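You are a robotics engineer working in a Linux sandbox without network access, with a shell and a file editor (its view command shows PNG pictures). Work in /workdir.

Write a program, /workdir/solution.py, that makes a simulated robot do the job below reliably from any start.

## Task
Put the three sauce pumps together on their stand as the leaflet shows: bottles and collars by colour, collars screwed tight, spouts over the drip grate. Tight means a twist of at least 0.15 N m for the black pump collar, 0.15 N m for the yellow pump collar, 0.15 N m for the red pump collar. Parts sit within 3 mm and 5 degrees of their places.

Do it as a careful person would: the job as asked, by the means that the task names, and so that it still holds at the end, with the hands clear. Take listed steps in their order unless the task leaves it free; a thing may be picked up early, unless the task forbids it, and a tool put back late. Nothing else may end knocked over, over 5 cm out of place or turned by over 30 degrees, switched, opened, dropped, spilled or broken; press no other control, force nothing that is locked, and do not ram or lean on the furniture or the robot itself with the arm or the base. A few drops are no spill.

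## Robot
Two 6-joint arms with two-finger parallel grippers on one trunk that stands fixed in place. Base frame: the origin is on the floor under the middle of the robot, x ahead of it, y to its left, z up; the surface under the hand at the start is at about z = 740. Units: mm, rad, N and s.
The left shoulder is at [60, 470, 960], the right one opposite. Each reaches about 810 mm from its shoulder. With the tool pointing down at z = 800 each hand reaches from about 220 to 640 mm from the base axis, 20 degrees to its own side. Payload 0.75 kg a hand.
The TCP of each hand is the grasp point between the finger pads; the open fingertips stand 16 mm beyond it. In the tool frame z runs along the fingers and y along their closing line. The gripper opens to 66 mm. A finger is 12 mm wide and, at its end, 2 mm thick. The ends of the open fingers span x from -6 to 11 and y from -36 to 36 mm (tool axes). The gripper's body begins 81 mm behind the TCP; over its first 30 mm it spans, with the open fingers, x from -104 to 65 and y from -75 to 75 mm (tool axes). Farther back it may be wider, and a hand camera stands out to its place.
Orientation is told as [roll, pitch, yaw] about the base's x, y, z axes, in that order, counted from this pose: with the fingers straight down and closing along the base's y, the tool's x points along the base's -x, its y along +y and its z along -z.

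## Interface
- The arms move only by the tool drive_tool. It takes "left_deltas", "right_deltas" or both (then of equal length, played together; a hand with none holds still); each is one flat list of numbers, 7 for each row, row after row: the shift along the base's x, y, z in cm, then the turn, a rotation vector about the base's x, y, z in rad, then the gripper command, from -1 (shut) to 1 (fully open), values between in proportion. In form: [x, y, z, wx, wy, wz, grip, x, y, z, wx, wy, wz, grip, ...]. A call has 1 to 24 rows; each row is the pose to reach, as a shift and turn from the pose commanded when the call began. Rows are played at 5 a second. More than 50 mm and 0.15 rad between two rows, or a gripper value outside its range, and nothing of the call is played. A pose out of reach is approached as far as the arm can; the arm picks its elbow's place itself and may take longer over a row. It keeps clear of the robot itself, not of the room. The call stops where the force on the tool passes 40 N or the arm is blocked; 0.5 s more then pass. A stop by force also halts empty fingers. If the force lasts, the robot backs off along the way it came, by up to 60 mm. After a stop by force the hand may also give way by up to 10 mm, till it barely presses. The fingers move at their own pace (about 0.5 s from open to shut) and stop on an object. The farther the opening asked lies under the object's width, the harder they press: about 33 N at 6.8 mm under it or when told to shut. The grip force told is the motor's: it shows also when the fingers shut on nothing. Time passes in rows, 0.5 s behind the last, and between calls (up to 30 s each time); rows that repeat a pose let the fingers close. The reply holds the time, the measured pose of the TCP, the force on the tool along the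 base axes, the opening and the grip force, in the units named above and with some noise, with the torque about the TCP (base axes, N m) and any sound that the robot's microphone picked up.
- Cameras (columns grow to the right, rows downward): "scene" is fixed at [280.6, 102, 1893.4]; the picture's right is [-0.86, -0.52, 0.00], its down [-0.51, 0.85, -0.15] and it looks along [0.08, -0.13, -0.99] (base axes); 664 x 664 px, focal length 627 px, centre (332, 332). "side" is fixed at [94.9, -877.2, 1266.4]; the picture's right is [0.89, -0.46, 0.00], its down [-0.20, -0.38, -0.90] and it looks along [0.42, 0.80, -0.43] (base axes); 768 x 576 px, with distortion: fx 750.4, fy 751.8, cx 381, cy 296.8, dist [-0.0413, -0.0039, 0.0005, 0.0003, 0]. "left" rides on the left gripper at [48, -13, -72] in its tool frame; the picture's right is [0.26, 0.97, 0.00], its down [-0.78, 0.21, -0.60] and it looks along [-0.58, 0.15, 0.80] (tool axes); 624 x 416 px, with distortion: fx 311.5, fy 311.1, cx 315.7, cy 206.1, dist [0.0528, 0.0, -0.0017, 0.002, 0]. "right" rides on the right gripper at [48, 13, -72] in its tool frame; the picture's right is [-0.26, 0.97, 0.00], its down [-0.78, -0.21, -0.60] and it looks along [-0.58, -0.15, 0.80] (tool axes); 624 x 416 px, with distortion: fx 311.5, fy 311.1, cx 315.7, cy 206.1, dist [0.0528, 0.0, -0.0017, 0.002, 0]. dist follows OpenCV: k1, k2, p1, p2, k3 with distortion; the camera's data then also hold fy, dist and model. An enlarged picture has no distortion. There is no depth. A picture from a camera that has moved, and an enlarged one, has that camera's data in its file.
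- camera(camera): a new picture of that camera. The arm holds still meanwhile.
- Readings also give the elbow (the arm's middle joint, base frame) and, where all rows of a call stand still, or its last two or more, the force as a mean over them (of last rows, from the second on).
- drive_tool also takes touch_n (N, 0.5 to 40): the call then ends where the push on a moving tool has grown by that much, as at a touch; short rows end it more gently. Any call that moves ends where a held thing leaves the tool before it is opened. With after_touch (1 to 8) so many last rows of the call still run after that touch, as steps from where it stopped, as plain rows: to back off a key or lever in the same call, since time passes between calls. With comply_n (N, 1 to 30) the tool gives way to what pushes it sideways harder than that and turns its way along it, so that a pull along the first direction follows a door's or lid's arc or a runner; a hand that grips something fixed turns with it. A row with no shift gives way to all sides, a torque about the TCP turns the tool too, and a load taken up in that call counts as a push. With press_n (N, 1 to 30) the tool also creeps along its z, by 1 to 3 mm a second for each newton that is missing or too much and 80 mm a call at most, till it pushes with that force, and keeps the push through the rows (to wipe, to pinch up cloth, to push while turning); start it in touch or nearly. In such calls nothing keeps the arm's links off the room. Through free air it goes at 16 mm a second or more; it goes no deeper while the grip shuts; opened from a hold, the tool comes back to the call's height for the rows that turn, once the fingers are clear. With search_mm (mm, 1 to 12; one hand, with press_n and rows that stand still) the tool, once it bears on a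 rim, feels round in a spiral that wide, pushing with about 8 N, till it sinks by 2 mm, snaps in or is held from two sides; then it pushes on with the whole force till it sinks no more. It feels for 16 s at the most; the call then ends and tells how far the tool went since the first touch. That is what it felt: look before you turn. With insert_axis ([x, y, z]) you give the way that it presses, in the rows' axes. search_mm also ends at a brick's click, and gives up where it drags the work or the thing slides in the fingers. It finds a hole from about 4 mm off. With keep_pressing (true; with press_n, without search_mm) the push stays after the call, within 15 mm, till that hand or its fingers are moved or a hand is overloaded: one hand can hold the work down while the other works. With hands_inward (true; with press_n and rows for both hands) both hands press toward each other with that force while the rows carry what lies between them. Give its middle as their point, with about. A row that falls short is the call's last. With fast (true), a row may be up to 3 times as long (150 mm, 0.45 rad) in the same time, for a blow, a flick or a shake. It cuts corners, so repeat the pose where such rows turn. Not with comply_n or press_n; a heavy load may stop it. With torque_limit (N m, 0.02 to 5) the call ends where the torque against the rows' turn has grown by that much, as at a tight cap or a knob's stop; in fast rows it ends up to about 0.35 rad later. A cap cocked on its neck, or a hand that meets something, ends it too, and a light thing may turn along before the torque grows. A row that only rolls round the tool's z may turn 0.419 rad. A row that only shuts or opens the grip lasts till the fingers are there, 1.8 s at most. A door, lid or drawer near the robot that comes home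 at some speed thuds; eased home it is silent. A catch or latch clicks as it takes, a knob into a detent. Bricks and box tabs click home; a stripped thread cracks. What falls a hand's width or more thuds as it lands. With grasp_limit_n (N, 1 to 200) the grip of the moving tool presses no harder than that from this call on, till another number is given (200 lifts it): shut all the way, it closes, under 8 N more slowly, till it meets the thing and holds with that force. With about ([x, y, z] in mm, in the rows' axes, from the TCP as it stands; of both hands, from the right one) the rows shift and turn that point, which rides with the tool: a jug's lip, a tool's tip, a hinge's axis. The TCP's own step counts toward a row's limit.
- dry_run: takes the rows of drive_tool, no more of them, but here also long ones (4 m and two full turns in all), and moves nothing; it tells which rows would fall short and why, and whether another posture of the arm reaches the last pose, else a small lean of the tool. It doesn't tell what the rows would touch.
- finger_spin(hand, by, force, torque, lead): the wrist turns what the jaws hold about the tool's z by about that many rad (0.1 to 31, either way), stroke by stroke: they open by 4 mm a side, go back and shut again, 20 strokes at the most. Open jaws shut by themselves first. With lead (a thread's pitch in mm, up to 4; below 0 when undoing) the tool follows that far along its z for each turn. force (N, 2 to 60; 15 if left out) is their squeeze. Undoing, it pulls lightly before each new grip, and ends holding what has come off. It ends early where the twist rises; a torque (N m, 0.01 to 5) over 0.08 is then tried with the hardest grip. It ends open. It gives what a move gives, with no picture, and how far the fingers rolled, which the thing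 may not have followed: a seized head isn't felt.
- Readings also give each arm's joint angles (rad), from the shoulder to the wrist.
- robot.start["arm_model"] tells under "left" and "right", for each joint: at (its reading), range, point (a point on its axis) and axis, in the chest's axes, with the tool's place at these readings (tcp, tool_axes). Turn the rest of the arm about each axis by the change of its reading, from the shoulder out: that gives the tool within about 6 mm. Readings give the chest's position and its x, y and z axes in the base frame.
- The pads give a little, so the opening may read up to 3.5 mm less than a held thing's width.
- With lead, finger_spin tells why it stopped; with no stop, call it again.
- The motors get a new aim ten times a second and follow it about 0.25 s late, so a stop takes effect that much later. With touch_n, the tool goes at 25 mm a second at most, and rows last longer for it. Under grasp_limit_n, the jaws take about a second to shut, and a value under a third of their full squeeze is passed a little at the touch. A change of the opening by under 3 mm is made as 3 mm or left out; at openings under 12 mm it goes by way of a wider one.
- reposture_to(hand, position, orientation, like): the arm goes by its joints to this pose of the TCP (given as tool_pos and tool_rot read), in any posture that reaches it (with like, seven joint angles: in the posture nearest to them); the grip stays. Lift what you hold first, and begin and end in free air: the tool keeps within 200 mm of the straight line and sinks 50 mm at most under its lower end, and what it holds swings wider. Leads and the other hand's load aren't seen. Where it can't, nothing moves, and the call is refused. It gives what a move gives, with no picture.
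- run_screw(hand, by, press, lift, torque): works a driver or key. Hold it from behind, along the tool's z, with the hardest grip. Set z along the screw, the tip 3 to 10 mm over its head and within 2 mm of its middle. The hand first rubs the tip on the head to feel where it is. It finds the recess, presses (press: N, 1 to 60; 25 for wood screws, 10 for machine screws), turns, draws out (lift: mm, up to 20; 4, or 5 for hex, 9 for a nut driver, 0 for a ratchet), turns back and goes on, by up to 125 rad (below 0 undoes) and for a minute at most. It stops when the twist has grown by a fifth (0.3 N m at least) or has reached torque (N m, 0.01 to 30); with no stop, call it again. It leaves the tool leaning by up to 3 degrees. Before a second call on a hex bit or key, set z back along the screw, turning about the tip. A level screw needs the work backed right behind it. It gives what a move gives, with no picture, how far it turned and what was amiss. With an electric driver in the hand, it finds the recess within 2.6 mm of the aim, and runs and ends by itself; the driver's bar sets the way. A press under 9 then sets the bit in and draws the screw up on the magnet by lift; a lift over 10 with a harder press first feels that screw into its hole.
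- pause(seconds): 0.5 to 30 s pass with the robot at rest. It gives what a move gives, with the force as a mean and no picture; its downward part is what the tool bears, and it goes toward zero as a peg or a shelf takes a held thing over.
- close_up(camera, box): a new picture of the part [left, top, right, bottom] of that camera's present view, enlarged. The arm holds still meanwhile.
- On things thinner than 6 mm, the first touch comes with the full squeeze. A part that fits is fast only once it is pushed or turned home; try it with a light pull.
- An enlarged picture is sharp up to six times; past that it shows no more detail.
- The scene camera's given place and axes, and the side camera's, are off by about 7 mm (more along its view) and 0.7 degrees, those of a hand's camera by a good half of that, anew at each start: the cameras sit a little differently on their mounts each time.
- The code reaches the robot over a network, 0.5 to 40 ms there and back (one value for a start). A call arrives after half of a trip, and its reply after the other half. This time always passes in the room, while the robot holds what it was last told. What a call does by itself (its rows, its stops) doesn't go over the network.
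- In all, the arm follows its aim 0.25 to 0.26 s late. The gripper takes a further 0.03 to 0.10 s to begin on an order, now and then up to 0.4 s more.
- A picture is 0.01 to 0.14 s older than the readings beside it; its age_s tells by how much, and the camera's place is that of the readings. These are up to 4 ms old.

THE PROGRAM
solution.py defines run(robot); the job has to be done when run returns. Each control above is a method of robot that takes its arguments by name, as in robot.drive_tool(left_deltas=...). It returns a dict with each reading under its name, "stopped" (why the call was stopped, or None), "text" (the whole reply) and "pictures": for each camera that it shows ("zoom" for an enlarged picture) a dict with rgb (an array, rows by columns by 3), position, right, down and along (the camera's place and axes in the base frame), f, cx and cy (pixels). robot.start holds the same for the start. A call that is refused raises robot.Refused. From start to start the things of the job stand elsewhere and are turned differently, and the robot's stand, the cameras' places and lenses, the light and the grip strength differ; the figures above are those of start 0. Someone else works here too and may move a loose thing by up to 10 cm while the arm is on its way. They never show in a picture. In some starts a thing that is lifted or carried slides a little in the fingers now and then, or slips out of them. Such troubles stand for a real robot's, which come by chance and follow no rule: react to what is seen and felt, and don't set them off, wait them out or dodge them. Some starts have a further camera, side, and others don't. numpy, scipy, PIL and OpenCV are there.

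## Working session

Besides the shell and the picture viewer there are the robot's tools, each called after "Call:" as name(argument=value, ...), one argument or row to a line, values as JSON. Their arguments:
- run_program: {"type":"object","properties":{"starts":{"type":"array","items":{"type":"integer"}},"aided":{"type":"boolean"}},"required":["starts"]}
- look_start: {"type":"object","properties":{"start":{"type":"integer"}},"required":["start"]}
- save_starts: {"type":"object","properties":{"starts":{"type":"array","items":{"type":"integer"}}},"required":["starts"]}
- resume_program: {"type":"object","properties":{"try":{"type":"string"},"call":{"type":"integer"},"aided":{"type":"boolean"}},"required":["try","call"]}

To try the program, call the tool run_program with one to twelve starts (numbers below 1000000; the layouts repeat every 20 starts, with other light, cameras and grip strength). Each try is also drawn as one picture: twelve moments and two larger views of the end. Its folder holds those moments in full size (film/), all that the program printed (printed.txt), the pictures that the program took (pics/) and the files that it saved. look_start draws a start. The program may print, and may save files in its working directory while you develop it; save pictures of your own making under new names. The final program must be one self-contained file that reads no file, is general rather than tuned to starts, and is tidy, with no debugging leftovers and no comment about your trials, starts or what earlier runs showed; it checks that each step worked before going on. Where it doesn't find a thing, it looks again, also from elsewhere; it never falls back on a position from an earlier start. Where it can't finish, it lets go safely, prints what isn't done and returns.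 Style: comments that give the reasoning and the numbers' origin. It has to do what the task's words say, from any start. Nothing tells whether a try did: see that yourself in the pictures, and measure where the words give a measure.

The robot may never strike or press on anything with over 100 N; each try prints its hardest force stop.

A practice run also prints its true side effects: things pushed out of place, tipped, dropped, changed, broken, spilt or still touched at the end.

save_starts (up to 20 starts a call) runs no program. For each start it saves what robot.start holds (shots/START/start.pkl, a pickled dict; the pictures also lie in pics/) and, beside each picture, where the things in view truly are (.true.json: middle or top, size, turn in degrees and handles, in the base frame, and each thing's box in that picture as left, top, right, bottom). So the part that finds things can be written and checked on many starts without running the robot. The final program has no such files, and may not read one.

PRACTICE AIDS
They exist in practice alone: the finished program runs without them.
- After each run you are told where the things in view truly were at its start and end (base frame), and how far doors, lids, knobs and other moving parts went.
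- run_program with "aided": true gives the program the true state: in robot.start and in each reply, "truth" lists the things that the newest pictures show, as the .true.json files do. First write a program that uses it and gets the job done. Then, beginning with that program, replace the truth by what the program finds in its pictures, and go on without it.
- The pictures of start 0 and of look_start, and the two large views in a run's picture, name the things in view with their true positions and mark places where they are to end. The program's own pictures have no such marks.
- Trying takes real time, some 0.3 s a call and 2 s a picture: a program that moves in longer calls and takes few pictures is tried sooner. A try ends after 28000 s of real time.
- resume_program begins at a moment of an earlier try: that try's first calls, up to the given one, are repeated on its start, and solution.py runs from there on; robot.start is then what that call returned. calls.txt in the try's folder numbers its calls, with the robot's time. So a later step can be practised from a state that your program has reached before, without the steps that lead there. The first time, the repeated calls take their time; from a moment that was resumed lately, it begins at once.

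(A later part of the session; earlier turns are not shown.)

```bash
cd /workdir; cat src/f_world.py src/g_planning.py
```

```text
# ---------------------------------------------------------------------------
# What lies where, as the scene camera shows it
# ---------------------------------------------------------------------------

# Rectangles of the table (lowest and highest x, y). A thing is first sought on the side on which
# it is laid out, or near where it was last seen, and then everywhere.
EVERYWHERE = np.array([[220.0, -600.0], [860.0, 640.0]])
MIDDLE, LEFT, RIGHT = np.array([[[340, -140], [640, 200]], [[270, 60], [830, 580]], [[240, -520], [800, 40]]], float)
FLOOR = Shape([block((-200, 1), (-900, 900), (-1, 0))])  # what shows beyond the table's front edge


class Thing:
    def __init__(self, kind, tint, zone):
        self.kind, self.shape, self.tint, self.zone = kind, kind.shape, tint, zone
        self.name = f"{tint} {kind.name}" if kind in (BOTTLE, COLLAR) else kind.name
        self.T = None       # its pose; None while it is not found
        self.guesses = []   # other poses that the picture would allow
        self.view = None    # that picture
        self.pump = None    # the colour of the pump that it is part of
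        self.fitted = False

    @property
    def middle(self):
        return apply(self.T, self.shape.middle)


def levelled(kind, T):
    """A lying round thing's turn about its own axis is chosen so that its x is level."""
    level = np.cross(Z, T[:3, 2])
    return T if kind.symmetry or norm(level) < 0.3 else pose(T[:3, 3], frame(T[:3, 2], level))


class World:
    def __init__(self, scene, leaflet):
        self.scene = scene
        self.leaflet, self.stand = Thing(LEAFLET, "any", None), Thing(STAND, "any", MIDDLE)
        self.rack, self.board = Thing(RACK, "wood", RIGHT), Thing(BOARD, "wood", LEFT)
        self.leaflet.T = leaflet
        self.parts = [Thing(GUTTER, "black", LEFT), Thing(GRATE, "grey", LEFT),
                      *[Thing(kind, colour, LEFT) for kind in (BOTTLE, COLLAR) for colour in POCKETS],
                      *[Thing(kind, tint, RIGHT) for kind, tint in ((BARREL, "grey"), (HEAD, "any"), (SPRING, "any")) for _ in POCKETS]]
        self.things = [self.leaflet, self.stand, self.rack, self.board, *self.parts]
        self.front = None  # a pose on the table's front edge, with x onto the table
        self.mirages = []  # kinds and places that a close look has shown to be something else

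    def shapes(self, *but):
        return [(thing.shape, thing.T) for thing in self.things if thing.T is not None and thing not in but]

    def fitted(self, kind, pump=None):
        return next((part for part in self.parts if part.fitted and part.kind is kind and part.pump == pump), None)

    def seat(self, kind, pump):
        return self.stand.T @ pose([*POCKETS.get(pump, (0, GUTTER_Y)), kind.seat])

    def move_stand(self, T):
        for part in self.parts:
            if part.fitted:
                part.T = T @ inverse(self.stand.T) @ part.T
        self.stand.T = T

    def in_sight(self, point):
        return self.scene.whole.inside(self.scene.whole.pixels(point), 45)

    def in_rack(self, T):
        """Whether a thing stands in one of the rack's holes, which go down to its board."""
        if self.rack.T is None or abs(T[2, 2]) < 0.98:
            return False
        holes = apply(self.rack.T, [(x, y, 0) for x, *_ in _rails for y in (-85, 0, 85)])
        return norm((holes - T[:3, 3])[:, :2], axis=1).min() < 9

    def rested(self, thing, T, eye):
        """One picture does not tell the height: T slid along the line of sight to the lowest
        place where the thing is clear of the table and of what is fixed on it."""
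        ray = apply(T, thing.shape.middle) - eye
        ray = ray / ray[2]
        T = shifted(T, ray * (TABLE - apply(T, thing.shape.corners)[:, 2].min()))
        if thing not in self.parts:
            return T
        if thing.kind in (BARREL, HEAD, SPRING) and self.in_rack(T):
            return shifted(T, ray * 8)
        fixed = self.shapes(self.leaflet, *[part for part in self.parts if not part.fitted])
        for lift in range(0, 170, 2):
            if clearance([(thing.shape, shifted(T, ray * lift))], fixed, 0) > -1.2:
                return shifted(T, ray * lift)
        return T

    def judged(self, view, thing, T):
        """How well a pose explains the picture's edges and colours; 0.35 and more is good."""
        part = view.around(apply(T, thing.shape.middle), thing.shape.radius + 8)
        off_colour = 1 - part.tinted(thing.tint, part.pixels(apply(T, thing.shape.core))).mean()
        return part.evidence(thing.shape, T, self.shapes(thing)) - 0.4 * off_colour

    def refined(self, view, thing, T):
        tilt = 0.001 if thing not in self.parts else 0.05 if thing.shape.radius > 100 else 0.18
        spread = freedom([2.5, 2.5, 0.01], [tilt, tilt, min(4 / thing.shape.radius, 0.6)])
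        return self.rested(thing, fit(thing.shape, self.rested(thing, T, view.eye), [view], spread, self.shapes(thing)), view.eye)

    def find_front(self, view):
        """The table's front edge: the straight line before the boards with the clearest step in colour."""
        boards = np.array([thing.T[:3, 3] for thing in (self.board, self.rack)])
        turn = heading(boards[0] - boards[1]) - np.pi / 2
        lines = [pose(boards.mean(0) - rz(turn + a) @ X * out, rz(turn + a)) for a in np.arange(-0.15, 0.15, 0.005) for out in range(170, 260, 2)]
        sides = block((-2.5, 2.5), np.arange(-440, 440, 20), [0]).reshape(2, -1, 3)
        u, v = np.clip(view.pixels([apply(T, sides) for T in lines]), 0, view.size - 1).astype(int).T
        colours = np.log(view.rgb[v, u] + 25.0)
        self.front = lines[norm(colours[:, 0] - colours[:, 1], axis=-1).mean(0).argmax()]

    def account(self, views):
        """Tell the views which edges belong to what has been found, or to the floor."""
        for view in views:
            view.known = self.shapes(self.leaflet, *self.parts)
            view.covered = self.shapes(self.stand, self.rack, self.board) + [(FLOOR, self.front)] * (self.front is not None)

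    def spots(self, view, thing, zone, rests):
        """The likeliest places in a rectangle, best first."""
        counts = np.ceil((zone[1] - zone[0]) / (300 if thing.shape.radius > 60 else 200)).astype(int)
        cell, found = (zone[1] - zone[0]) / counts, []
        for index in np.ndindex(*counts):
            found += spot(view, thing.kind, thing.tint, rests, zone[0] + cell * np.add(index, 0.5), cell.max() / 2, 6)
        return [T for _, T in sorted(found, key=lambda f: -f[0])]

    def fresh(self, view, thing, poses):
        """Those of the poses that are not on a thing found, a mirage, or a place just given."""
        places = [middle for kind, middle in self.mirages if kind is thing.kind]
        for T in poses:
            middle, core = apply(T, thing.shape.middle), apply(T, thing.shape.core)
            if all(norm((middle - place)[:2]) > 12 for place in places):
                beneath = view.on_plane(view.pixels(core), Z * (TABLE - 20))
                if hidden(beneath, view.eye, view.covered).mean() < 0.3:
                    places.append(middle)
                    yield T

    def find(self, views, things, zone, rests, enough):
        """Give these like things the best places in the zone, one after the other."""
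        fine, rough = views[0], views[int(things[0].shape.radius > 60)]
        self.account(views)
        spots = self.spots(rough, things[0], zone, rests)
        for thing in things:
            kind = thing.kind
            guesses = [self.refined(fine, thing, T) for T in itertools.islice(self.fresh(fine, thing, spots), 3)]
            scores = [self.judged(fine, thing, T) for T in guesses]
            if max(scores, default=0) < 0.6 * enough:
                return
            guesses, scores = [guesses[np.argmax(scores)]], [max(scores)]
            if thing in self.parts:
                # The place is sure sooner than the way it lies, so the other ways are tried there.
                ways = spot(rough, kind, thing.tint, [*kind.rests, *kind.odd_rests * int(scores[0] < 0.55)],
                            apply(guesses[0], kind.shape.middle)[:2], min(0.6 * kind.shape.radius + 4, 36), 1)
                guesses += [self.refined(fine, thing, T) for _, T in sorted(ways, key=lambda f: -f[0])[:5]]
                scores += [self.judged(fine, thing, T) for T in guesses[1:]]
            if max(scores) < enough:
                return
            thing.score, thing.guesses = max(scores), [guesses[k] for k in np.argsort(scores)[::-1] if scores[k] > 0.6 * max(scores)]
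            thing.T = levelled(kind, thing.guesses[0])
            part = fine.around(thing.middle, kind.shape.radius + 35)
            thing.view = Picture(part.rgb.copy(), part.focal, part.centre, part.T)
            if self.front is None and self.board.T is not None and self.rack.T is not None:
                self.find_front(views[1])
            self.account(views)

    def survey(self, pictures, but=()):
        """Check that each loose thing is where it was, and seek those that are not."""
        views = [from_above(pictures, EVERYWHERE[0] - 30, EVERYWHERE[1] + 30, scale) for scale in (2.0, 1.0)]
        loose = [thing for thing in self.things[1:] if not thing.fitted and thing not in but]
        for thing in loose:
            if thing.T is not None and self.judged(views[0], thing, thing.guesses[0]) < 0.7 * thing.score:
                thing.zone = np.clip(thing.middle[:2] + [[-130], [130]], *EVERYWHERE)
                thing.T = None
        for everywhere, odd, enough in ((False, False, 0.3), (False, True, 0.25), (True, False, 0.3), (True, True, 0.2)):
            for _, group in itertools.groupby(loose, lambda thing: (thing.kind, thing.tint)):
                lost = [thing for thing in group if thing.T is None]
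                if lost:
                    zones, kind = np.vstack([thing.zone for thing in lost]), lost[0].kind
                    self.find(views, lost, EVERYWHERE if everywhere else np.array([zones.min(0), zones.max(0)]),
                              [*kind.rests, *kind.odd_rests * odd], enough if kind.odd_rests else 0.2)


# ---------------------------------------------------------------------------
# Choosing grasps, viewpoints and ways that keep clear of everything
# ---------------------------------------------------------------------------

APPROACH = 45.0  # the straight way in to a grasp and out of it


@dataclasses.dataclass
class Plan:
    arm: Arm
    thing: Thing
    grasp: np.ndarray   # the tool's pose in the thing's frame
    width: float
    opening: float      # on the way in
    target: np.ndarray  # the thing's pose at the end
    cost: float


def lowest(shape, T):
    return (T[..., 2, None, :3] * shape.corners).sum(-1).min(-1) + T[..., 2, 3]


def effort(arm, tools, *nearby):
    """What tool poses cost: strain, tilt, and a closing line that is not level. It is infinite
    where the hand would be on the table, or the arm could not go on to the nearby poses."""
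    q = posture(arm.base, tools)
    cost = strain(q) + 0.5 * np.arccos(np.clip(-tools[..., 2, 2], -1, 1)) ** 2 + 3 * np.abs(tools[..., 2, 1])
    good = lowest(PALM, tools) > TABLE + 10
    for others in nearby:
        p = posture(arm.base, others)
        good &= workable(p) & (np.abs(p - q).max(-1) < 0.9)
    return np.where(good, cost, np.inf)


class Planner:
    def __init__(self, world, arms):
        self.world, self.arms = world, arms

    def other(self, arm):
        return next(a for a in self.arms.values() if a is not arm)

    def hand_fits(self, arm, tool, opening, obstacles, margin=1.0):
        """The fingers may come as near as margin; the rest of the arm, which nothing watches, 8 mm."""
        forearm = links(arm.base, posture(arm.base, tool))[0]
        return (clearance(fingers(tool, opening), obstacles, margin) >= margin
                and clearance([(PALM, tool), (ARM_TUBE, forearm)], obstacles, 8) >= 8)

    def opening_for(self, arm, thing, T, tool, width):
        """The widest opening at which the hand gets in to this grasp; None if there is none, or
        if the closing fingers would meet something else first."""
        around, own = self.world.shapes(thing), [(thing.shape, T)]
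        if thing.kind is STAND:  # its pockets are no part of its shape
            own = []
        if not self.hand_fits(arm, tool, width, around):
            return None
        for spare in (10, 7, 4.5):
            opening = min(width + 2 * spare, OPEN)
            if all(self.hand_fits(arm, backed(tool, back), opening, around + own) for back in (0, 12, 28, APPROACH)):
                return opening
        return None

    def room_at(self, arm, thing, target, grasp, width):
        """Whether the hand can set the thing down there, open and draw back."""
        around, tool = self.world.shapes(thing), target @ grasp
        return (self.hand_fits(arm, tool, min(width + 8, OPEN), around)
                and all(self.hand_fits(arm, T, min(width + 8, OPEN), around)
                        for T in (backed(tool, 20), backed(tool, APPROACH), shifted(tool, Z * APPROACH))))

    def pick_costs(self, arm, kind, T):
        tools = T @ kind.grasps[0]
        return effort(arm, tools, backed(tools, APPROACH), shifted(tools, Z * APPROACH)) + kind.grasps[2]

    def place_costs(self, arm, grasps, targets, lift):
        tools = targets @ grasps[:, None]
        return effort(arm, tools, backed(tools, APPROACH), shifted(tools, Z * lift))

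    def plan(self, thing, targets, lift=APPROACH, extra=0.0, start=None, arms=None):
        """The cheapest way to take a thing and bring it to one of these poses from lift above;
        extra is a cost for each of them. None if there is no way."""
        kind, start = thing.kind, thing.T if start is None else start
        grasps, widths, _ = kind.grasps
        options = []
        for arm in arms or self.arms.values():
            picks = self.pick_costs(arm, kind, start)
            chosen = np.argsort(picks)[:min(np.isfinite(picks).sum(), 500)]
            costs = picks[chosen, None] + self.place_costs(arm, grasps[chosen], targets, lift) + extra
            options += [(costs[i, k], arm, chosen[i], k) for i in range(len(chosen))
                        for k in np.argsort(costs[i])[:8] if costs[i, k] < np.inf]
        openings, best, checks = {}, None, 0
        for cost, arm, g, k in sorted(options, key=lambda option: option[0]):
            if (best and cost > best.cost) or checks > 700:
                break
            if (arm, g) not in openings:
                openings[arm, g] = self.opening_for(arm, thing, start, start @ grasps[g], widths[g])
                checks += 1
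            if (opening := openings[arm, g]) is None:
                continue
            cost += 0.12 * (min(widths[g] + 20, OPEN) - opening)
            if not best or cost < best.cost:
                checks += 1
                if self.room_at(arm, thing, targets[k], grasps[g], widths[g]):
                    best = Plan(arm, thing, grasps[g], widths[g], opening, targets[k], cost)
        return best

    def free_places(self, thing, keep_out=()):
        """Places on the bare table with room to set a thing down and take it up again, nearest first."""
        room = Shape([lathe((0, thing.shape.radius + 25), (30, thing.shape.radius + 25))])
        obstacles = [*self.world.shapes(thing), *keep_out]
        places = [self.world.front @ pose([x + thing.shape.radius, y, 0]) for x in range(45, 420, 35) for y in range(-665, 700, 35)]
        places.sort(key=lambda T: norm(T[:3, 3] - thing.middle))
        return (T[:2, 3] for T in places if np.all((T[:2, 3] > EVERYWHERE[0] + 50) & (T[:2, 3] < EVERYWHERE[1] - 50))
                and self.world.in_sight(T[:3, 3]) and clearance([(room, T)], obstacles, 0, 0) >= 0)

    def plan_by_table(self, thing, targets, lift, keep_out=()):
        """A way to set a thing down on the table so that it can then be brought to one of the targets."""
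        kind = thing.kind
        onward = {arm: self.place_costs(arm, kind.grasps[0], targets, lift).min(1) for arm in self.arms.values()}
        places = []
        for place in self.free_places(thing, keep_out):
            if all(norm(place - taken) > 100 for taken in places):
                places.append(place)
        stops = np.array([shifted(levelled(kind, T), Z * 2) for place in places[:10] for up in kind.rests[:kind.flat]
                          for T in resting(kind, up, place, rad(30), True)])
        if not len(stops):
            return None
        extra = np.array([min((self.pick_costs(arm, kind, T) + costs).min() for arm, costs in onward.items()) for T in stops])
        extra += norm(stops[:, :3, 3] - thing.middle, axis=1) / 1000
        for _ in range(6):
            plan = self.plan(thing, stops, extra=extra)
            if plan is None or self.plan(thing, targets, lift, start=shifted(plan.target, Z * -2)):
                return plan
            extra[np.abs(stops - plan.target).sum((1, 2)).argmin()] = np.inf
        return None

    def viewpoint(self, arm, point, distance, slant, across=None):
        """A posture from which the hand's camera sees a point from about this distance and angle
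        from the vertical, and if it can, at right angles to the direction across."""
        obstacles, near = self.world.shapes(arm.load), self.other(arm).body() * (across is not None)
        options = list(itertools.product((1, 1.25, 1.6, 2.1), np.arange(0.1, 1.3, 0.16), np.arange(0, 6.2, 0.26), (-0.7, 0, 0.7)))
        sights = np.array([rz(bearing) @ ry(-lean) @ -Z for _, lean, bearing, _ in options])
        # The point is put 0.3 rad above the picture's middle, clear of the fingers.
        tools = np.array([pose(point - sight * distance * far, frame(sight, np.cross(sight, Z)) @ rz(roll) @ rx(-0.3))
                          for sight, (far, _, _, roll) in zip(sights, options)]) @ inverse(arm.mount)
        q = posture(arm.base, tools)
        far, lean = np.transpose(options)[:2]
        costs = strain(q) + 1.5 * far + 1.5 * np.abs(lean - slant) + 0.25 * np.abs(q - arm.q).max(1)
        if across is not None:
            costs += 2.5 * (sights @ across) ** 2
        marks = point + block((-6, 6), (-6, 6), (2, 12))
        for k in np.argsort(np.nan_to_num(costs, nan=np.inf))[:600]:
            eye = (tools[k] @ arm.mount)[:3, 3]
            tall = [(shape, T) for shape, T in obstacles + near if shape.distance(apply(inverse(T), point)) > 15]
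            if (costs[k] < np.inf and hidden(marks, eye, tall).mean() < 0.2
                    and clearance(arm.body(q[k]), obstacles, 25) >= 25 and clearance(arm.body(q[k]), near, 60) >= 60):
                return q[k], costs[k]
        return None, np.inf

    def route(self, arm, q, obstacles):
        """Corners of a clear way to a posture: straight if it can be, else lifted by the shoulder."""
        ends = [arm.q, q]
        margins = [min(clearance(arm.body(end), obstacles, 20), 20) for end in ends]
        for level in (0, 800, 860, 920, 980, 1050):
            corners = [arm.q]
            for end in ends:
                low = min(lowest(shape, T) for shape, T in arm.body(end)[1:])
                corners.append(end - np.eye(6)[1] * min(max(level - low, 0) / norm(forward(0, end)[:2, 3]), 0.8))
            path = along([*corners, q])
            way = np.cumsum(norm(np.diff([forward(0, p)[:3, 3] for p in path], axis=0, prepend=[forward(0, arm.q)[:3, 3]]), axis=1))
            # Near its ends the way cannot be wider than they are.
            needed = np.minimum(20, np.minimum(margins[0] + 0.2 * way, margins[1] + 0.2 * (way[-1] - way)) - 1.5)
            if all(clearance(arm.body(p), obstacles, least) >= least for p, least in zip(path, needed)):
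                return [*corners[1:], q]
        return None

    def travel(self, arm, q):
        """Go to a posture, after parking the other arm if it is in the way."""
        other = self.other(arm)
        corners = self.route(arm, q, self.world.shapes(arm.load))
        if corners is None:
            raise Trouble(f"no clear way for the {arm.hand} arm")
        if any(clearance(arm.body(p), other.body(), 35, 0) < 35 for p in along([arm.q, *corners])):
            if other.load:
                corners = self.route(arm, q, self.world.shapes(arm.load, other.load) + other.body())
            else:
                self.park(other)
        if corners is None:
            raise Trouble(f"no way for the {arm.hand} arm past the other")
        arm.follow(corners)

    def park(self, *arms):
        """Where no way is clear by the model, the arm is lifted first."""
        moves = {}
        for arm in arms:
            if np.abs(arm.q - parked(arm.hand)).max() > 0.1:
                corners = self.route(arm, parked(arm.hand), self.world.shapes(arm.load) + self.other(arm).body())
                moves[arm] = corners or [arm.q - np.eye(6)[1] * 0.4, parked(arm.hand)]
        if moves:
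            follow_together(moves)


def along(corners):
    """Joint vectors between these corners, so close that no part of the hand moves more than 25 mm."""
    reach = np.array([650, 650, 500, 220, 220, 120])
    return [q for a, b in zip(corners, corners[1:]) for q in np.linspace(a, b, 2 + int(norm((b - a) * reach) / 25))[1:]]
```

```bash
cd /workdir; cat src/h_job.py dev/devtools.py dev/j1.py dev/sh.py dev/x3.py dev/v1.py
```

```text
# ---------------------------------------------------------------------------
# Taking things, fitting them, and checking each step
# ---------------------------------------------------------------------------

def note(*words):
    pass


def show(name, pictures, shapes):
    pass


def looseness(kind, T, shift, tilt):
    """The spread of a pose. A round thing's turn about its axis does not show, but a spring's does."""
    spread = freedom(shift, 0)
    spread[3:, 3:] = T[:3, :3] * [tilt, tilt, 1.6 if kind.shape.wire else tilt * bool(kind.symmetry)]
    return spread


class Job:
    def __init__(self, robot):
        self.robot = robot
        self.arms = {hand: Arm(robot, hand) for hand in SIDE}
        self.scene = SceneCamera(robot)
        self.world = self.planner = None

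    def prepare(self):
        follow_together({arm: [parked(hand)] for hand, arm in self.arms.items()})
        calibration = Calibration(self.scene, self.arms)
        calibration.run()
        self.world = World(self.scene, calibration.leaflet())
        self.planner = Planner(self.world, self.arms)
        follow_together({arm: [parked(hand)] for hand, arm in self.arms.items()})
        self.survey()

    def survey(self):
        self.planner.park(*self.arms.values())
        self.world.survey(self.scene.tiles(*EVERYWHERE), [arm.load for arm in self.arms.values()])
        note("survey", [(t.name, None if t.T is None else round(t.score, 2)) for t in self.world.things[1:]])

    def picture(self, arm, point, half):
        picture = arm.picture(point, half)
        other = self.planner.other(arm)
        picture.blockers += gripper(other.tool, other.width)
        return picture

    # -- taking a thing ------------------------------------------------------

    def examine(self, arm, thing, guesses, earlier=()):
        """Fit a loose thing to a picture of the hand's camera, together with earlier ones."""
        world, shape = self.world, thing.shape
        picture = self.picture(arm, thing.middle, shape.radius + 18)
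        others = world.shapes(thing)
        tilt = min(5 / shape.radius, 0.16) * (thing.kind is not STAND) + 0.01
        shift = [2, 2, 1.5] if earlier else [4.5, 4.5, 2]
        fits = []
        for guess in guesses:
            T = fit(shape, guess, [picture], looseness(thing.kind, guess, shift, tilt), others)
            fits.append((picture.evidence(shape, T, others), T))
        score, T = max(fits, key=lambda f: f[0])
        note("examine", thing.name, [round(s, 2) for s, _ in fits], gap(thing.T, T))
        show("examine", [picture], [(shape, T)])
        if score < 0.25:
            raise Trouble(f"the {thing.name} is not where it was seen")
        if earlier:
            T = polish(shape, T, [picture, *earlier], looseness(thing.kind, T, 2, tilt), others, doubt=0.6)
            note("  both", gap(thing.T, T))
        # The hand's frame is tied to the scene camera's here, so that what lies around is
        # where the hand expects it: the thing is put on that camera's line of sight, and at rest.
        there = world.rested(thing, shifted(T, thing.middle - apply(T, shape.middle)), self.scene.whole.eye)
        off = (there - T)[:3, 3] * [1, 1, 0.6]
        if thing.view and norm(arm.base + off - SHOULDER[arm.hand]) < 9:
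            arm.base, T = arm.base + off, shifted(T, off)
            picture.move(pose(off))
        note("  base", arm.base - SHOULDER[arm.hand])
        thing.T, thing.guesses = levelled(thing.kind, T), [T]
        return picture

    def look_at(self, thing, arms):
        distance = 130 + thing.shape.radius
        views = [(*self.planner.viewpoint(arm, thing.middle, distance, 0.6), arm) for arm in arms]
        q, _, arm = min(views, key=lambda view: view[1])
        if q is None:
            raise Trouble(f"no hand can get a close look at the {thing.name}")
        self.planner.travel(arm, q)
        return self.examine(arm, thing, thing.guesses)

    def take(self, plan, picture):
        arm, thing, planner = plan.arm, plan.thing, self.planner
        tool = thing.T @ plan.grasp
        note("take", thing.name, arm.hand, "cost", round(plan.cost, 2), "tool", tool[:3, 3], tool[:3, 2], "grasp", plan.grasp[:3, 3], plan.opening)
        arm.opening = plan.opening
        planner.travel(arm, posture(arm.base, backed(tool, APPROACH)))
        before = thing.T
        self.examine(arm, thing, [before], [picture] * (picture.hand == arm.hand))
        # The grasp goes along with the thing, except for a round thing's turn about its axis.
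        moved = thing.T if thing.kind.symmetry else pose(thing.T[:3, 3], frame(thing.T[:3, 2], before[:3, 0]))
        tool = moved @ plan.grasp
        if angle(before[:3, 2], moved[:3, 2]) > 0.2:
            raise Trouble(f"the {thing.name} lies otherwise than it seemed")
        arm.straight(backed(tool, 12), pace=0.4)
        arm.close_in(tool, within=1.0, tries=4)
        note("  miss", gap(arm.tool, tool))
        arm.grip(0)
        note("  width", arm.width, "of", plan.width)
        if not plan.width - 4.5 < arm.width < plan.width + 2.5:
            raise Trouble(f"the fingers shut to {arm.width} mm on the {thing.name}, not to {plan.width}")
        # Closing has drawn the thing into the middle between the fingers.
        arm.load, arm.grasp = thing, inverse(thing.T) @ arm.tool
        point = apply(inverse(plan.grasp), 0 * X) - apply(inverse(arm.grasp), 0 * X)
        arm.grasp = arm.grasp @ pose(Y * -point[1])
        thing.view = None

    def lift(self, arm):
        arm.straight(shifted(arm.tool, Z * APPROACH), pace=0.4)

    def let_go(self, arm):
        thing = arm.load
        thing.T, arm.load = arm.carried, None
        thing.guesses = [thing.T]
        arm.grip(min(arm.width + 10, OPEN))
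        arm.straight(backed(arm.tool, APPROACH), pace=0.4)

    def set_down(self, arm, target):
        self.planner.travel(arm, posture(arm.base, shifted(target, Z * APPROACH) @ arm.grasp))
        arm.straight(shifted(target, Z * 10) @ arm.grasp, pace=0.4)
        arm.close_in(shifted(target, Z * -1.5) @ arm.grasp, within=1.5, tries=2)
        self.let_go(arm)

    # -- the stand -----------------------------------------------------------

    def stand_places(self):
        """Poses for the stand, with costs, in which each neck is under a hand that points straight
        down: only so can a collar be spun. The nearer, the less turned and the easier, the better."""
        world, places = self.world, []
        fixed = world.shapes(world.stand, *world.parts)
        for dx, dy, turn in itertools.product(np.arange(0, -200, -10), np.arange(-90, 91, 10), (0, -0.1, 0.1, -0.2, 0.2)):
            T = nudged(world.stand.T, [dx, dy, 0, 0, 0, turn])
            necks = apply(T, [(*at, NECK_TOP + 25) for at in POCKETS.values()])
            reach = np.min([norm((necks - arm.base)[:, :2], axis=1) for arm in self.arms.values()], 0).max()
            overhang = -apply(inverse(world.front) @ T, STAND.shape.corners)[:, 0].min()
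            if reach < 578 and overhang < 10:
                places.append((np.hypot(dx, dy) / 100 + 3 * abs(turn) + max(reach - 555, 0) / 25, T))
        places.sort(key=lambda place: place[0])
        return [(cost, T) for cost, T in places if clearance([(STAND.shape, shifted(T, Z))], fixed, 8, 0) >= 8]

    def corridor(self, T):
        start = self.world.stand.T
        return [(STAND.shape, nudged(start, gap(start, T) * share)) for share in np.linspace(0.2, 1, 5)]

    def place_stand(self):
        world, stand = self.world, self.world.stand
        options = []
        for cost, T in self.stand_places()[:60]:
            blockers = [part for part in world.parts if part.T is not None and clearance([(part.shape, part.T)], self.corridor(T), 8, 0) < 8]
            options.append((cost + 1.5 * len(blockers), T, blockers))
        cost, T, blockers = min(options, key=lambda option: option[0])
        note("stand to", T[:3, 3], gap(stand.T, T), cost, [b.name for b in blockers])
        for part in blockers:
            self.regrasp(part, None, 0, self.corridor(T))
        picture = self.look_at(stand, self.arms.values())
        plan = self.planner.plan(stand, T[None])
        if plan is None:
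            raise Trouble("no hand can draw the stand nearer")
        self.take(plan, picture)
        arm = plan.arm
        arm.straight(T @ arm.grasp, pace=0.3)
        self.let_go(arm)
        stand.T = T
        self.survey_stand()

    def survey_stand(self):
        stand = self.world.stand
        stand.score = 10
        self.survey()
        note("stand at", stand.T[:3, 3], heading(stand.T[:3, 0]))

    # -- fitting a part ------------------------------------------------------

    def hosts(self, kind, pump):
        """What a part goes into; the first is the easier to see."""
        world = self.world
        below = {GUTTER: [], GRATE: [GUTTER], BOTTLE: [], BARREL: [BOTTLE], SPRING: [BOTTLE, BARREL],
                 COLLAR: [BOTTLE, BARREL], HEAD: [BOTTLE, COLLAR]}[kind]
        return [world.stand] * (BOTTLE not in below) + [world.fitted(k, pump) for k in below]

    def targets(self, kind, pump):
        """The highest poses in which the part may be let go."""
        poses = shifted(self.world.seat(kind, pump) @ kind.turns(free=kind is HEAD), Z * (kind.mouth - kind.entry))
        if kind is HEAD:
            heads = [(part.shape, part.T) for part in self.world.parts if part.fitted and part.kind is HEAD]
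            poses = poses[[clearance([(kind.shape, shifted(T, Z * -10))], heads, 8) >= 8 for T in poses]]
        return poses

    def register(self, arm, picture, hosts, extra=()):
        """Move a picture, and the arm that took it, so that these fitted things are where it shows them."""
        for host in hosts:
            others = [*self.world.shapes(host, *[a.load for a in self.arms.values()]), *extra]
            first = host is hosts[0]
            spread = freedom(3.5 if first else 0.7, 0.004)
            T = (fit if first else polish)(host.shape, host.T, [picture], spread, others)
            score = picture.agreement(host.shape, T, others)
            off = apply(host.T, host.shape.middle + host.shape.half * Z) - apply(T, host.shape.middle + host.shape.half * Z)
            note("  register", arm.hand, host.name, round(score, 2), off)
            if first and score < 0.2:
                raise Trouble(f"the {host.name} is not where it was")
            picture.move(pose(off))
            arm.base = arm.base + off

    def sight(self, arm, observer, hosts, seat, slack):
        """Find how the held part stands to the opening that it goes into."""
        part = arm.load
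        mouth = seat[:3, 3] + Z * part.kind.mouth
        middle = apply(arm.carried, part.shape.middle)
        half = max(norm(middle - mouth) / 2 + part.shape.radius * 0.8 + 10, 42)
        pictures = []
        for looker in [arm, observer] if observer else [arm]:
            pictures.append(self.picture(looker, (mouth + middle) / 2, half))
            self.register(looker, pictures[-1], hosts, [(part.shape, arm.carried)])
        others, before = self.world.shapes(part), arm.carried
        T = fit(part.shape, before, pictures, looseness(part.kind, before, slack, min(slack / part.shape.radius, 0.12)), others)
        scores = [picture.agreement(part.shape, T, others) for picture in pictures]
        note("sight", part.name, np.array(scores), "in hand", gap(before, T), "to seat", gap(T, seat)[:3], "tilt", T[:2, 2])
        show("sight", pictures, [(part.shape, T)] + [(host.shape, host.T) for host in hosts])
        if max(scores) < 0.2:
            raise Trouble(f"the {part.name} is not in the fingers as it was")
        if not part.kind.symmetry:
            T = pose(T[:3, 3], frame(T[:3, 2], before[:3, 0]))
        arm.grasp = inverse(T) @ arm.tool

    def insert(self, arm, pump):
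        world, planner, part = self.world, self.planner, arm.load
        kind, hosts = part.kind, self.hosts(part.kind, pump)
        targets, lift = self.targets(kind, pump), kind.entry + 20
        costs = planner.place_costs(arm, arm.grasp[None], targets, lift)[0]
        if kind is HEAD:
            costs += 0.2 * np.array([angle(T[:3, 0], world.stand.T[:3, 0]) for T in targets])
        target = next((targets[k] for k in np.argsort(costs) if costs[k] < np.inf
                       and planner.room_at(arm, part, targets[k], arm.grasp, arm.width)), None)
        if target is None:
            raise Trouble(f"the {part.name} cannot be put in as it is held")
        seat = shifted(target, Z * (kind.entry - kind.mouth))
        mouth = seat[:3, 3] + Z * kind.mouth
        planner.travel(arm, posture(arm.base, shifted(seat, Z * (kind.mouth + 20)) @ arm.grasp))
        observer = planner.other(arm)
        q, _ = planner.viewpoint(observer, mouth + Z * 5, 170 + kind.shape.radius / 2, 1.05, unit(mouth - (arm.tool @ arm.mount)[:3, 3]))
        if q is None:
            observer = None
        else:
            planner.travel(observer, q)
        self.sight(arm, observer, hosts, seat, 3)
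        for height in (9, 4, 3):
            arm.close_in(shifted(seat, Z * (kind.mouth + height)) @ arm.grasp, 0.6, 3, inverse(arm.grasp)[:3, 3] * 0 + apply(inverse(arm.grasp) @ inverse(seat), seat[:3, 3]))
            self.sight(arm, observer, hosts, seat, 1.2)
            if height < 9 and norm(gap(arm.carried, seat)[:2]) < 0.6:
                break
        checkpoint(self, "above", arm=arm.hand, pump=pump, seat=seat, observer=observer and observer.hand)
        self.lower(arm, observer, pump, seat)

    def lower(self, arm, observer, pump, seat):
        world, planner, part = self.world, self.planner, arm.load
        kind, hosts = part.kind, self.hosts(part.kind, pump)
        around = world.shapes(part)
        height = next((h for h in np.arange(0, kind.mouth - kind.entry)
                       if planner.hand_fits(arm, shifted(seat, Z * h) @ arm.grasp, min(arm.width + 8, OPEN), around)), kind.mouth - kind.entry)
        drop = arm.carried[2, 3] - seat[2, 3] - height
        arm.nudge(np.r_[gap(arm.carried, seat)[:2] * 0.9, -drop, 0, 0, 0], rows=1 + int(drop / 4))
        note("lowered to", height, gap(arm.carried, seat))
        self.sight(arm, observer, hosts, seat, 1.5)
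        self.let_go(arm)
        self.check(arm, observer, part, pump, seat)

    def check(self, arm, observer, part, pump, seat):
        world, kind, hosts = self.world, part.kind, self.hosts(part.kind, pump)
        part.T = seat
        pictures = []
        for looker in [arm, observer] if observer else [arm]:
            pictures.append(self.picture(looker, apply(seat, part.shape.middle + part.shape.half * Z * 0.6), max(part.shape.radius + 10, 45)))
            self.register(looker, pictures[-1], hosts)
        others = world.shapes(part)
        T = fit(part.shape, seat, pictures, looseness(kind, seat, [1.5, 1.5, 4], min(3 / part.shape.radius, 0.08)), others)
        note("check", part.name, np.array([picture.agreement(part.shape, T, others) for picture in pictures]), gap(seat, T))
        show("check", pictures, [(part.shape, T)] + [(host.shape, host.T) for host in hosts])
        part.fitted, part.pump = True, pump

    def regrasp(self, part, targets, lift, keep_out=()):
        picture = self.look_at(part, self.arms.values())
        plan = self.planner.plan_by_table(part, targets, lift, keep_out)
        if plan is None:
            raise Trouble(f"no hand can take the {part.name} as it lies")
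        self.take(plan, picture)
        self.lift(plan.arm)
        self.set_down(plan.arm, plan.target)

    def fit_part(self, kind, pump):
        world, planner = self.world, self.planner
        parts = [part for part in world.parts if part.kind is kind and not part.fitted and part.T is not None
                 and (part.tint not in POCKETS or kind is GUTTER or part.tint == pump)]
        if not parts:
            raise Trouble(f"no {kind.name} is in sight")
        targets, lift = self.targets(kind, pump), kind.entry + 20
        plans = [planner.plan(part, targets, lift) for part in parts]
        note("plans", [p and (p.arm.hand, round(p.cost, 2)) for p in plans])
        part, plan = min(zip(parts, plans), key=lambda pair: pair[1].cost if pair[1] else np.inf)
        for _ in range(3):
            picture = self.look_at(part, [plan.arm] if plan else self.arms.values())
            plan = planner.plan(part, targets, lift)
            if plan:
                break
            self.regrasp(part, targets, lift)
        else:
            raise Trouble(f"no hand can bring the {part.name} to its place")
        self.take(plan, picture)
        self.lift(plan.arm)
        self.insert(plan.arm, pump)


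STEPS = [(GUTTER, None), (GRATE, None), *itertools.product((BOTTLE, BARREL, SPRING, COLLAR, HEAD), POCKETS)]


# ---- dev only ----
import pickle, time, os, sys
class Rec:
    """Wraps the robot: logs calls, times and truth."""
    def __init__(self, robot):
        self._r=robot; self.start=robot.start; self.Refused=robot.Refused; self.n=0; self.log=open('trace.txt','a'); self.t=robot.start.get('t',0); self.truth=robot.start.get('truth')
    def __getattr__(self,name):
        f=getattr(self._r,name)
        def call(**kw):
            self.n+=1
            r=f(**kw)
            self.t=r.get('t',self.t)
            if r.get('truth'): self.truth=r['truth']
            extra=[l for l in r['text'].split('\n') if not l.startswith(('left_','right_','t:','chest','left joints allow','right joints allow'))]
            opts={k:(v if not k.endswith('deltas') else len(v)//7) for k,v in kw.items() if k not in('box','like','orientation')}
            hs=[h for h in SIDE if h+'_deltas' in kw or kw.get('hand')==h]
            st=' '.join(f"{h[0]}:{r[h+'_tool_pos']} F{r[h+'_wrist_force']} w{r[h+'_width']}" for h in hs if h+'_tool_pos' in r)
            self.log.write(f"#{self.n} t{self.t} {name} {opts} {st} {r['stopped'] or ''} {extra if name not in ('camera','close_up') else ''}\n"); self.log.flush()
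            return r
        return call
def plain(o):
    if isinstance(o,Picture): return {'__pic__':{k:plain(v) for k,v in o.__dict__.items() if k in ('T','focal','centre','rgb','size','motors','tool','hand','width','hands')}}
    if isinstance(o,dict): return {k:plain(v) for k,v in o.items()}
    if isinstance(o,(list,tuple)): return [plain(v) for v in o]
    return o
def unplain(o):
    if isinstance(o,dict) and '__pic__' in o:
        p=Picture.__new__(Picture); p.__dict__.update(o['__pic__']); p.blockers=[]; p.known=[]; p.covered=[]; p.white=None
        if hasattr(p,'K'): p.focal=p.K[0,0]; p.centre=p.K[:2,2]-.5+(.5*p.focal/311.5 if hasattr(p,'hand') else 0)
        if hasattr(p,'tool'): p.blockers=fingers(p.tool,p.width)
        return p
    if isinstance(o,dict): return {k:unplain(v) for k,v in o.items()}
    if isinstance(o,list): return [unplain(v) for v in o]
    return o
def save(name,obj):
    pickle.dump(plain(obj),open(name+'.pkl','wb'))
def load(f): return unplain(pickle.load(open(f,'rb')))
def cal_state(scene,arms): return dict(scene=scene.whole.T,**{h:(a.offsets,a.mount,a.told_mount) for h,a in arms.items()})
np.set_printoptions(precision=2,suppress=True,linewidth=170)

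_log=None; _shown=0; _robot=None
def note(*words):
    global _log
    if _log is None: _log=open('log.txt','a')
    print(f"[{_robot.n if _robot else 0} t{_robot.t if _robot else 0:.0f} c{time.process_time():.0f}]",*words,file=_log,flush=True)
def drawn(P,items,count=900):
    im=np.uint8(255*(P.rgb/255)**.8)
    for k,(s,T) in enumerate(items):
        pts,_=P.outline(s,T,[o for j,o in enumerate(items) if j!=k],count if k==0 else count//2)
        for u in P.pixels(pts): im[int(np.clip(round(u[1]),0,im.shape[0]-1)),int(np.clip(round(u[0]),0,im.shape[1]-1))]=(0,255,0) if k==0 else (0,200,255)
    return im
def show(name,pictures,shapes):
    global _shown
    _shown+=1; os.makedirs('show',exist_ok=True); tag=f'show/{_robot.n if _robot else 0:04d}_{name}'
    cv2.imwrite(tag+'.jpg',np.hstack([drawn(P,shapes) for P in pictures])[:,:,::-1],[cv2.IMWRITE_JPEG_QUALITY,90])
    pickle.dump(dict(pics=[(cv2.imencode('.png',P.rgb)[1],P.focal,P.centre,P.T,[(ALLSHAPES.index(s),T) for s,T in P.blockers]) for P in pictures],
                     shapes=[(ALLSHAPES.index(s),T) for s,T in shapes],
                     world=[(ALLSHAPES.index(s),T) for s,T in _robot.job.world.shapes()] if _robot else []),open(tag+'.pkl','wb'))
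KINDS=[STAND,GUTTER,GRATE,BOTTLE,BARREL,SPRING,COLLAR,HEAD,BOARD,RACK,LEAFLET]
ALLSHAPES=[k.shape for k in KINDS]+FINGERS+[PALM,ARM_TUBE]
def unshow(f):
    d=pickle.load(open(f,'rb')); g=lambda l:[(ALLSHAPES[i],T) for i,T in l]
    return [Picture(cv2.imdecode(b,1),f,c,T,g(bl)) for b,f,c,T,bl in d['pics']],g(d['shapes']),g(d['world'])
def checkpoint(job,name,**extra):
    w=job.world; os.makedirs('state',exist_ok=True)
    arms={h:{k:(w.things.index(v) if isinstance(v,Thing) else v) for k,v in a.__dict__.items() if k not in('robot','lens','reply')} for h,a in job.arms.items()}
    things=[{k:(bool(v) if k=='view' else v) for k,v in t.__dict__.items() if k not in('kind','shape')} for t in w.things]
    lens={h:(a.lens.focal,a.lens.centre,a.lens.size) for h,a in job.arms.items()}
    W=job.scene.whole
    pickle.dump(dict(arms=arms,things=things,lens=lens,front=w.front,scene=(W.focal,W.centre,W.size,W.T),extra=extra,truth=_robot.truth),open(f'state/{_robot.n:04d}_{name}.pkl','wb'))
    note('CHECKPOINT',name,_robot.n)
def restore(robot,f):
    d=pickle.load(open(f,'rb')); job=Job.__new__(Job); job.robot=robot
    blank=lambda f,c,size,T: Picture(np.zeros((size[1],size[0],3),np.uint8),f,c,T)
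    job.scene=SceneCamera.__new__(SceneCamera); job.scene.robot=robot; job.scene.whole=blank(*d['scene'])
    job.world=w=World(job.scene,d['things'][0]['T']); w.front=d['front']
    for t,s in zip(w.things,d['things']): t.__dict__.update(s)
    job.arms={}
    for h,s in d['arms'].items():
        a=job.arms[h]=Arm.__new__(Arm); a.__dict__.update(s); a.robot=robot; a.lens=blank(*d['lens'][h],np.eye(4))
        a.load=None if a.load is None else w.things[a.load]
    job.planner=Planner(w,job.arms)
    return job,d['extra']
def begin(robot,state=None):
    global _robot
    _robot=robot=Rec(robot)
    if state:
        robot.n=int(os.path.basename(state)[:4]); job,extra=restore(robot,state)
    else: job,extra=Job(robot),{}
    robot.job=job
    return job,extra
def run(robot):
    job,_=begin(robot)
    job.prepare(); checkpoint(job,'surveyed')
    job.place_stand(); checkpoint(job,'stand')
    for kind,pump in STEPS[:5]:
        job.fit_part(kind,pump); checkpoint(job,f'{kind.name}_{pump}')
import sys,glob,cv2,numpy as np
run=sys.argv[1]; ims=[]
for n in sys.argv[2:]:
    for f in sorted(glob.glob(f'/workdir/runs/{run}/show/{int(n):04d}_*.jpg')):
        im=cv2.imread(f)
        for k in range(0,im.shape[1],624):
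            p=im[:416,k:k+624].copy(); cv2.putText(p,f.split('/')[-1][:-4],(4,16),0,.55,(255,255,255),2); ims.append(cv2.copyMakeBorder(p,0,416-p.shape[0],0,624-p.shape[1],0))
cols=2 if len(ims)<=4 else 3
while len(ims)%cols: ims.append(0*ims[0])
cv2.imwrite('/workdir/pics/a.png',np.vstack([np.hstack(ims[k:k+cols]) for k in range(0,len(ims),cols)]))
def run(robot):
    job,e=begin(robot,'/workdir/runs/016_start5/state/0066_stand.pkl'); robot=job.robot
    arm=job.arms['left']; pl=job.planner; L=[]
    T=pose([400,40,900],rz(-1.2)@DOWN)
    pl.travel(arm,posture(arm.base,shifted(T,Z*40))); arm.straight(T,pace=.4)
    cmd=arm.motors+arm.lag
    def go(tag,dqs,**o):
        nonlocal cmd
        start=forward(0,cmd); rows=[]
        for dq in dqs:
            s=gap(start,forward(0,cmd+dq)); rows+=[*(s[:3]/10),*s[3:],1.]
        r=robot.drive_tool(left_deltas=[float(v) for v in rows],**o); cmd=cmd+dqs[-1]; arm.read(r)
        L.append((tag,cmd.copy(),arm.motors.copy(),np.r_[r['left_wrist_force'],r['left_torque']],r.get('left_mean force'),r['t'],r['left_joint angles']))
    E=np.eye(6)
    for k in range(8): go('zero',[0*E[0]])
    for j in range(6):
        for s in (1,-1):
            for k in range(8): go(f'j{j}{s:+d}',[E[j]*s*(.008 if j==1 else .005 if j==2 else .003)])
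    for k in range(4):
        r=robot.pause(seconds=1); arm.read(r); L.append(('pause',cmd.copy(),arm.motors.copy(),np.r_[r['left_wrist_force'],r['left_torque']],r.get('left_mean force'),r['t'],r['left_joint angles']))
    pickle.dump(L,open('L.pkl','wb'))
import sys; sys.path.insert(0,'dev')
from lib import *
def grid(ims,cols,name='a',size=None):
    ims=[cv2.resize(i,size,interpolation=cv2.INTER_AREA) if size else i for i in ims]
    h=max(i.shape[0] for i in ims); w=max(i.shape[1] for i in ims)
    out=np.zeros((h*((len(ims)+cols-1)//cols),w*cols,3),np.uint8)
    for k,i in enumerate(ims): out[k//cols*h:k//cols*h+i.shape[0],k%cols*w:k%cols*w+i.shape[1]]=i
    cv2.imwrite(f'/workdir/pics/{name}.png',out[:,:,::-1])
import glob,copy
def data(n):
    d=load(sorted(glob.glob(f'/workdir/runs/01[23]_start{n}/data.pkl'))[-1])
    t=d['tiles']; P=copy.copy(t[0]); P.rgb=np.vstack([np.hstack([t[4*j+i].rgb for i in range(4)]) for j in range(4)]); P.size=np.array(P.rgb.shape[1::-1]); d['mosaic']=P
    return d
def draw(P,items,zoom=1,count=1500,colour=(0,255,0),gain=1.0):
    im=cv2.resize(np.uint8(255*np.clip(P.rgb/255*gain,0,1)**.8),None,fx=zoom,fy=zoom,interpolation=cv2.INTER_CUBIC)
    for k,(s,T) in enumerate(items):
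        pts,_=P.outline(s,T,[o for j,o in enumerate(items) if j!=k],count)
        for u in (P.pixels(pts)+.5)*zoom-.5:
            im[int(np.clip(round(u[1]),0,im.shape[0]-1)),int(np.clip(round(u[0]),0,im.shape[1]-1))]=colour
    return im
```

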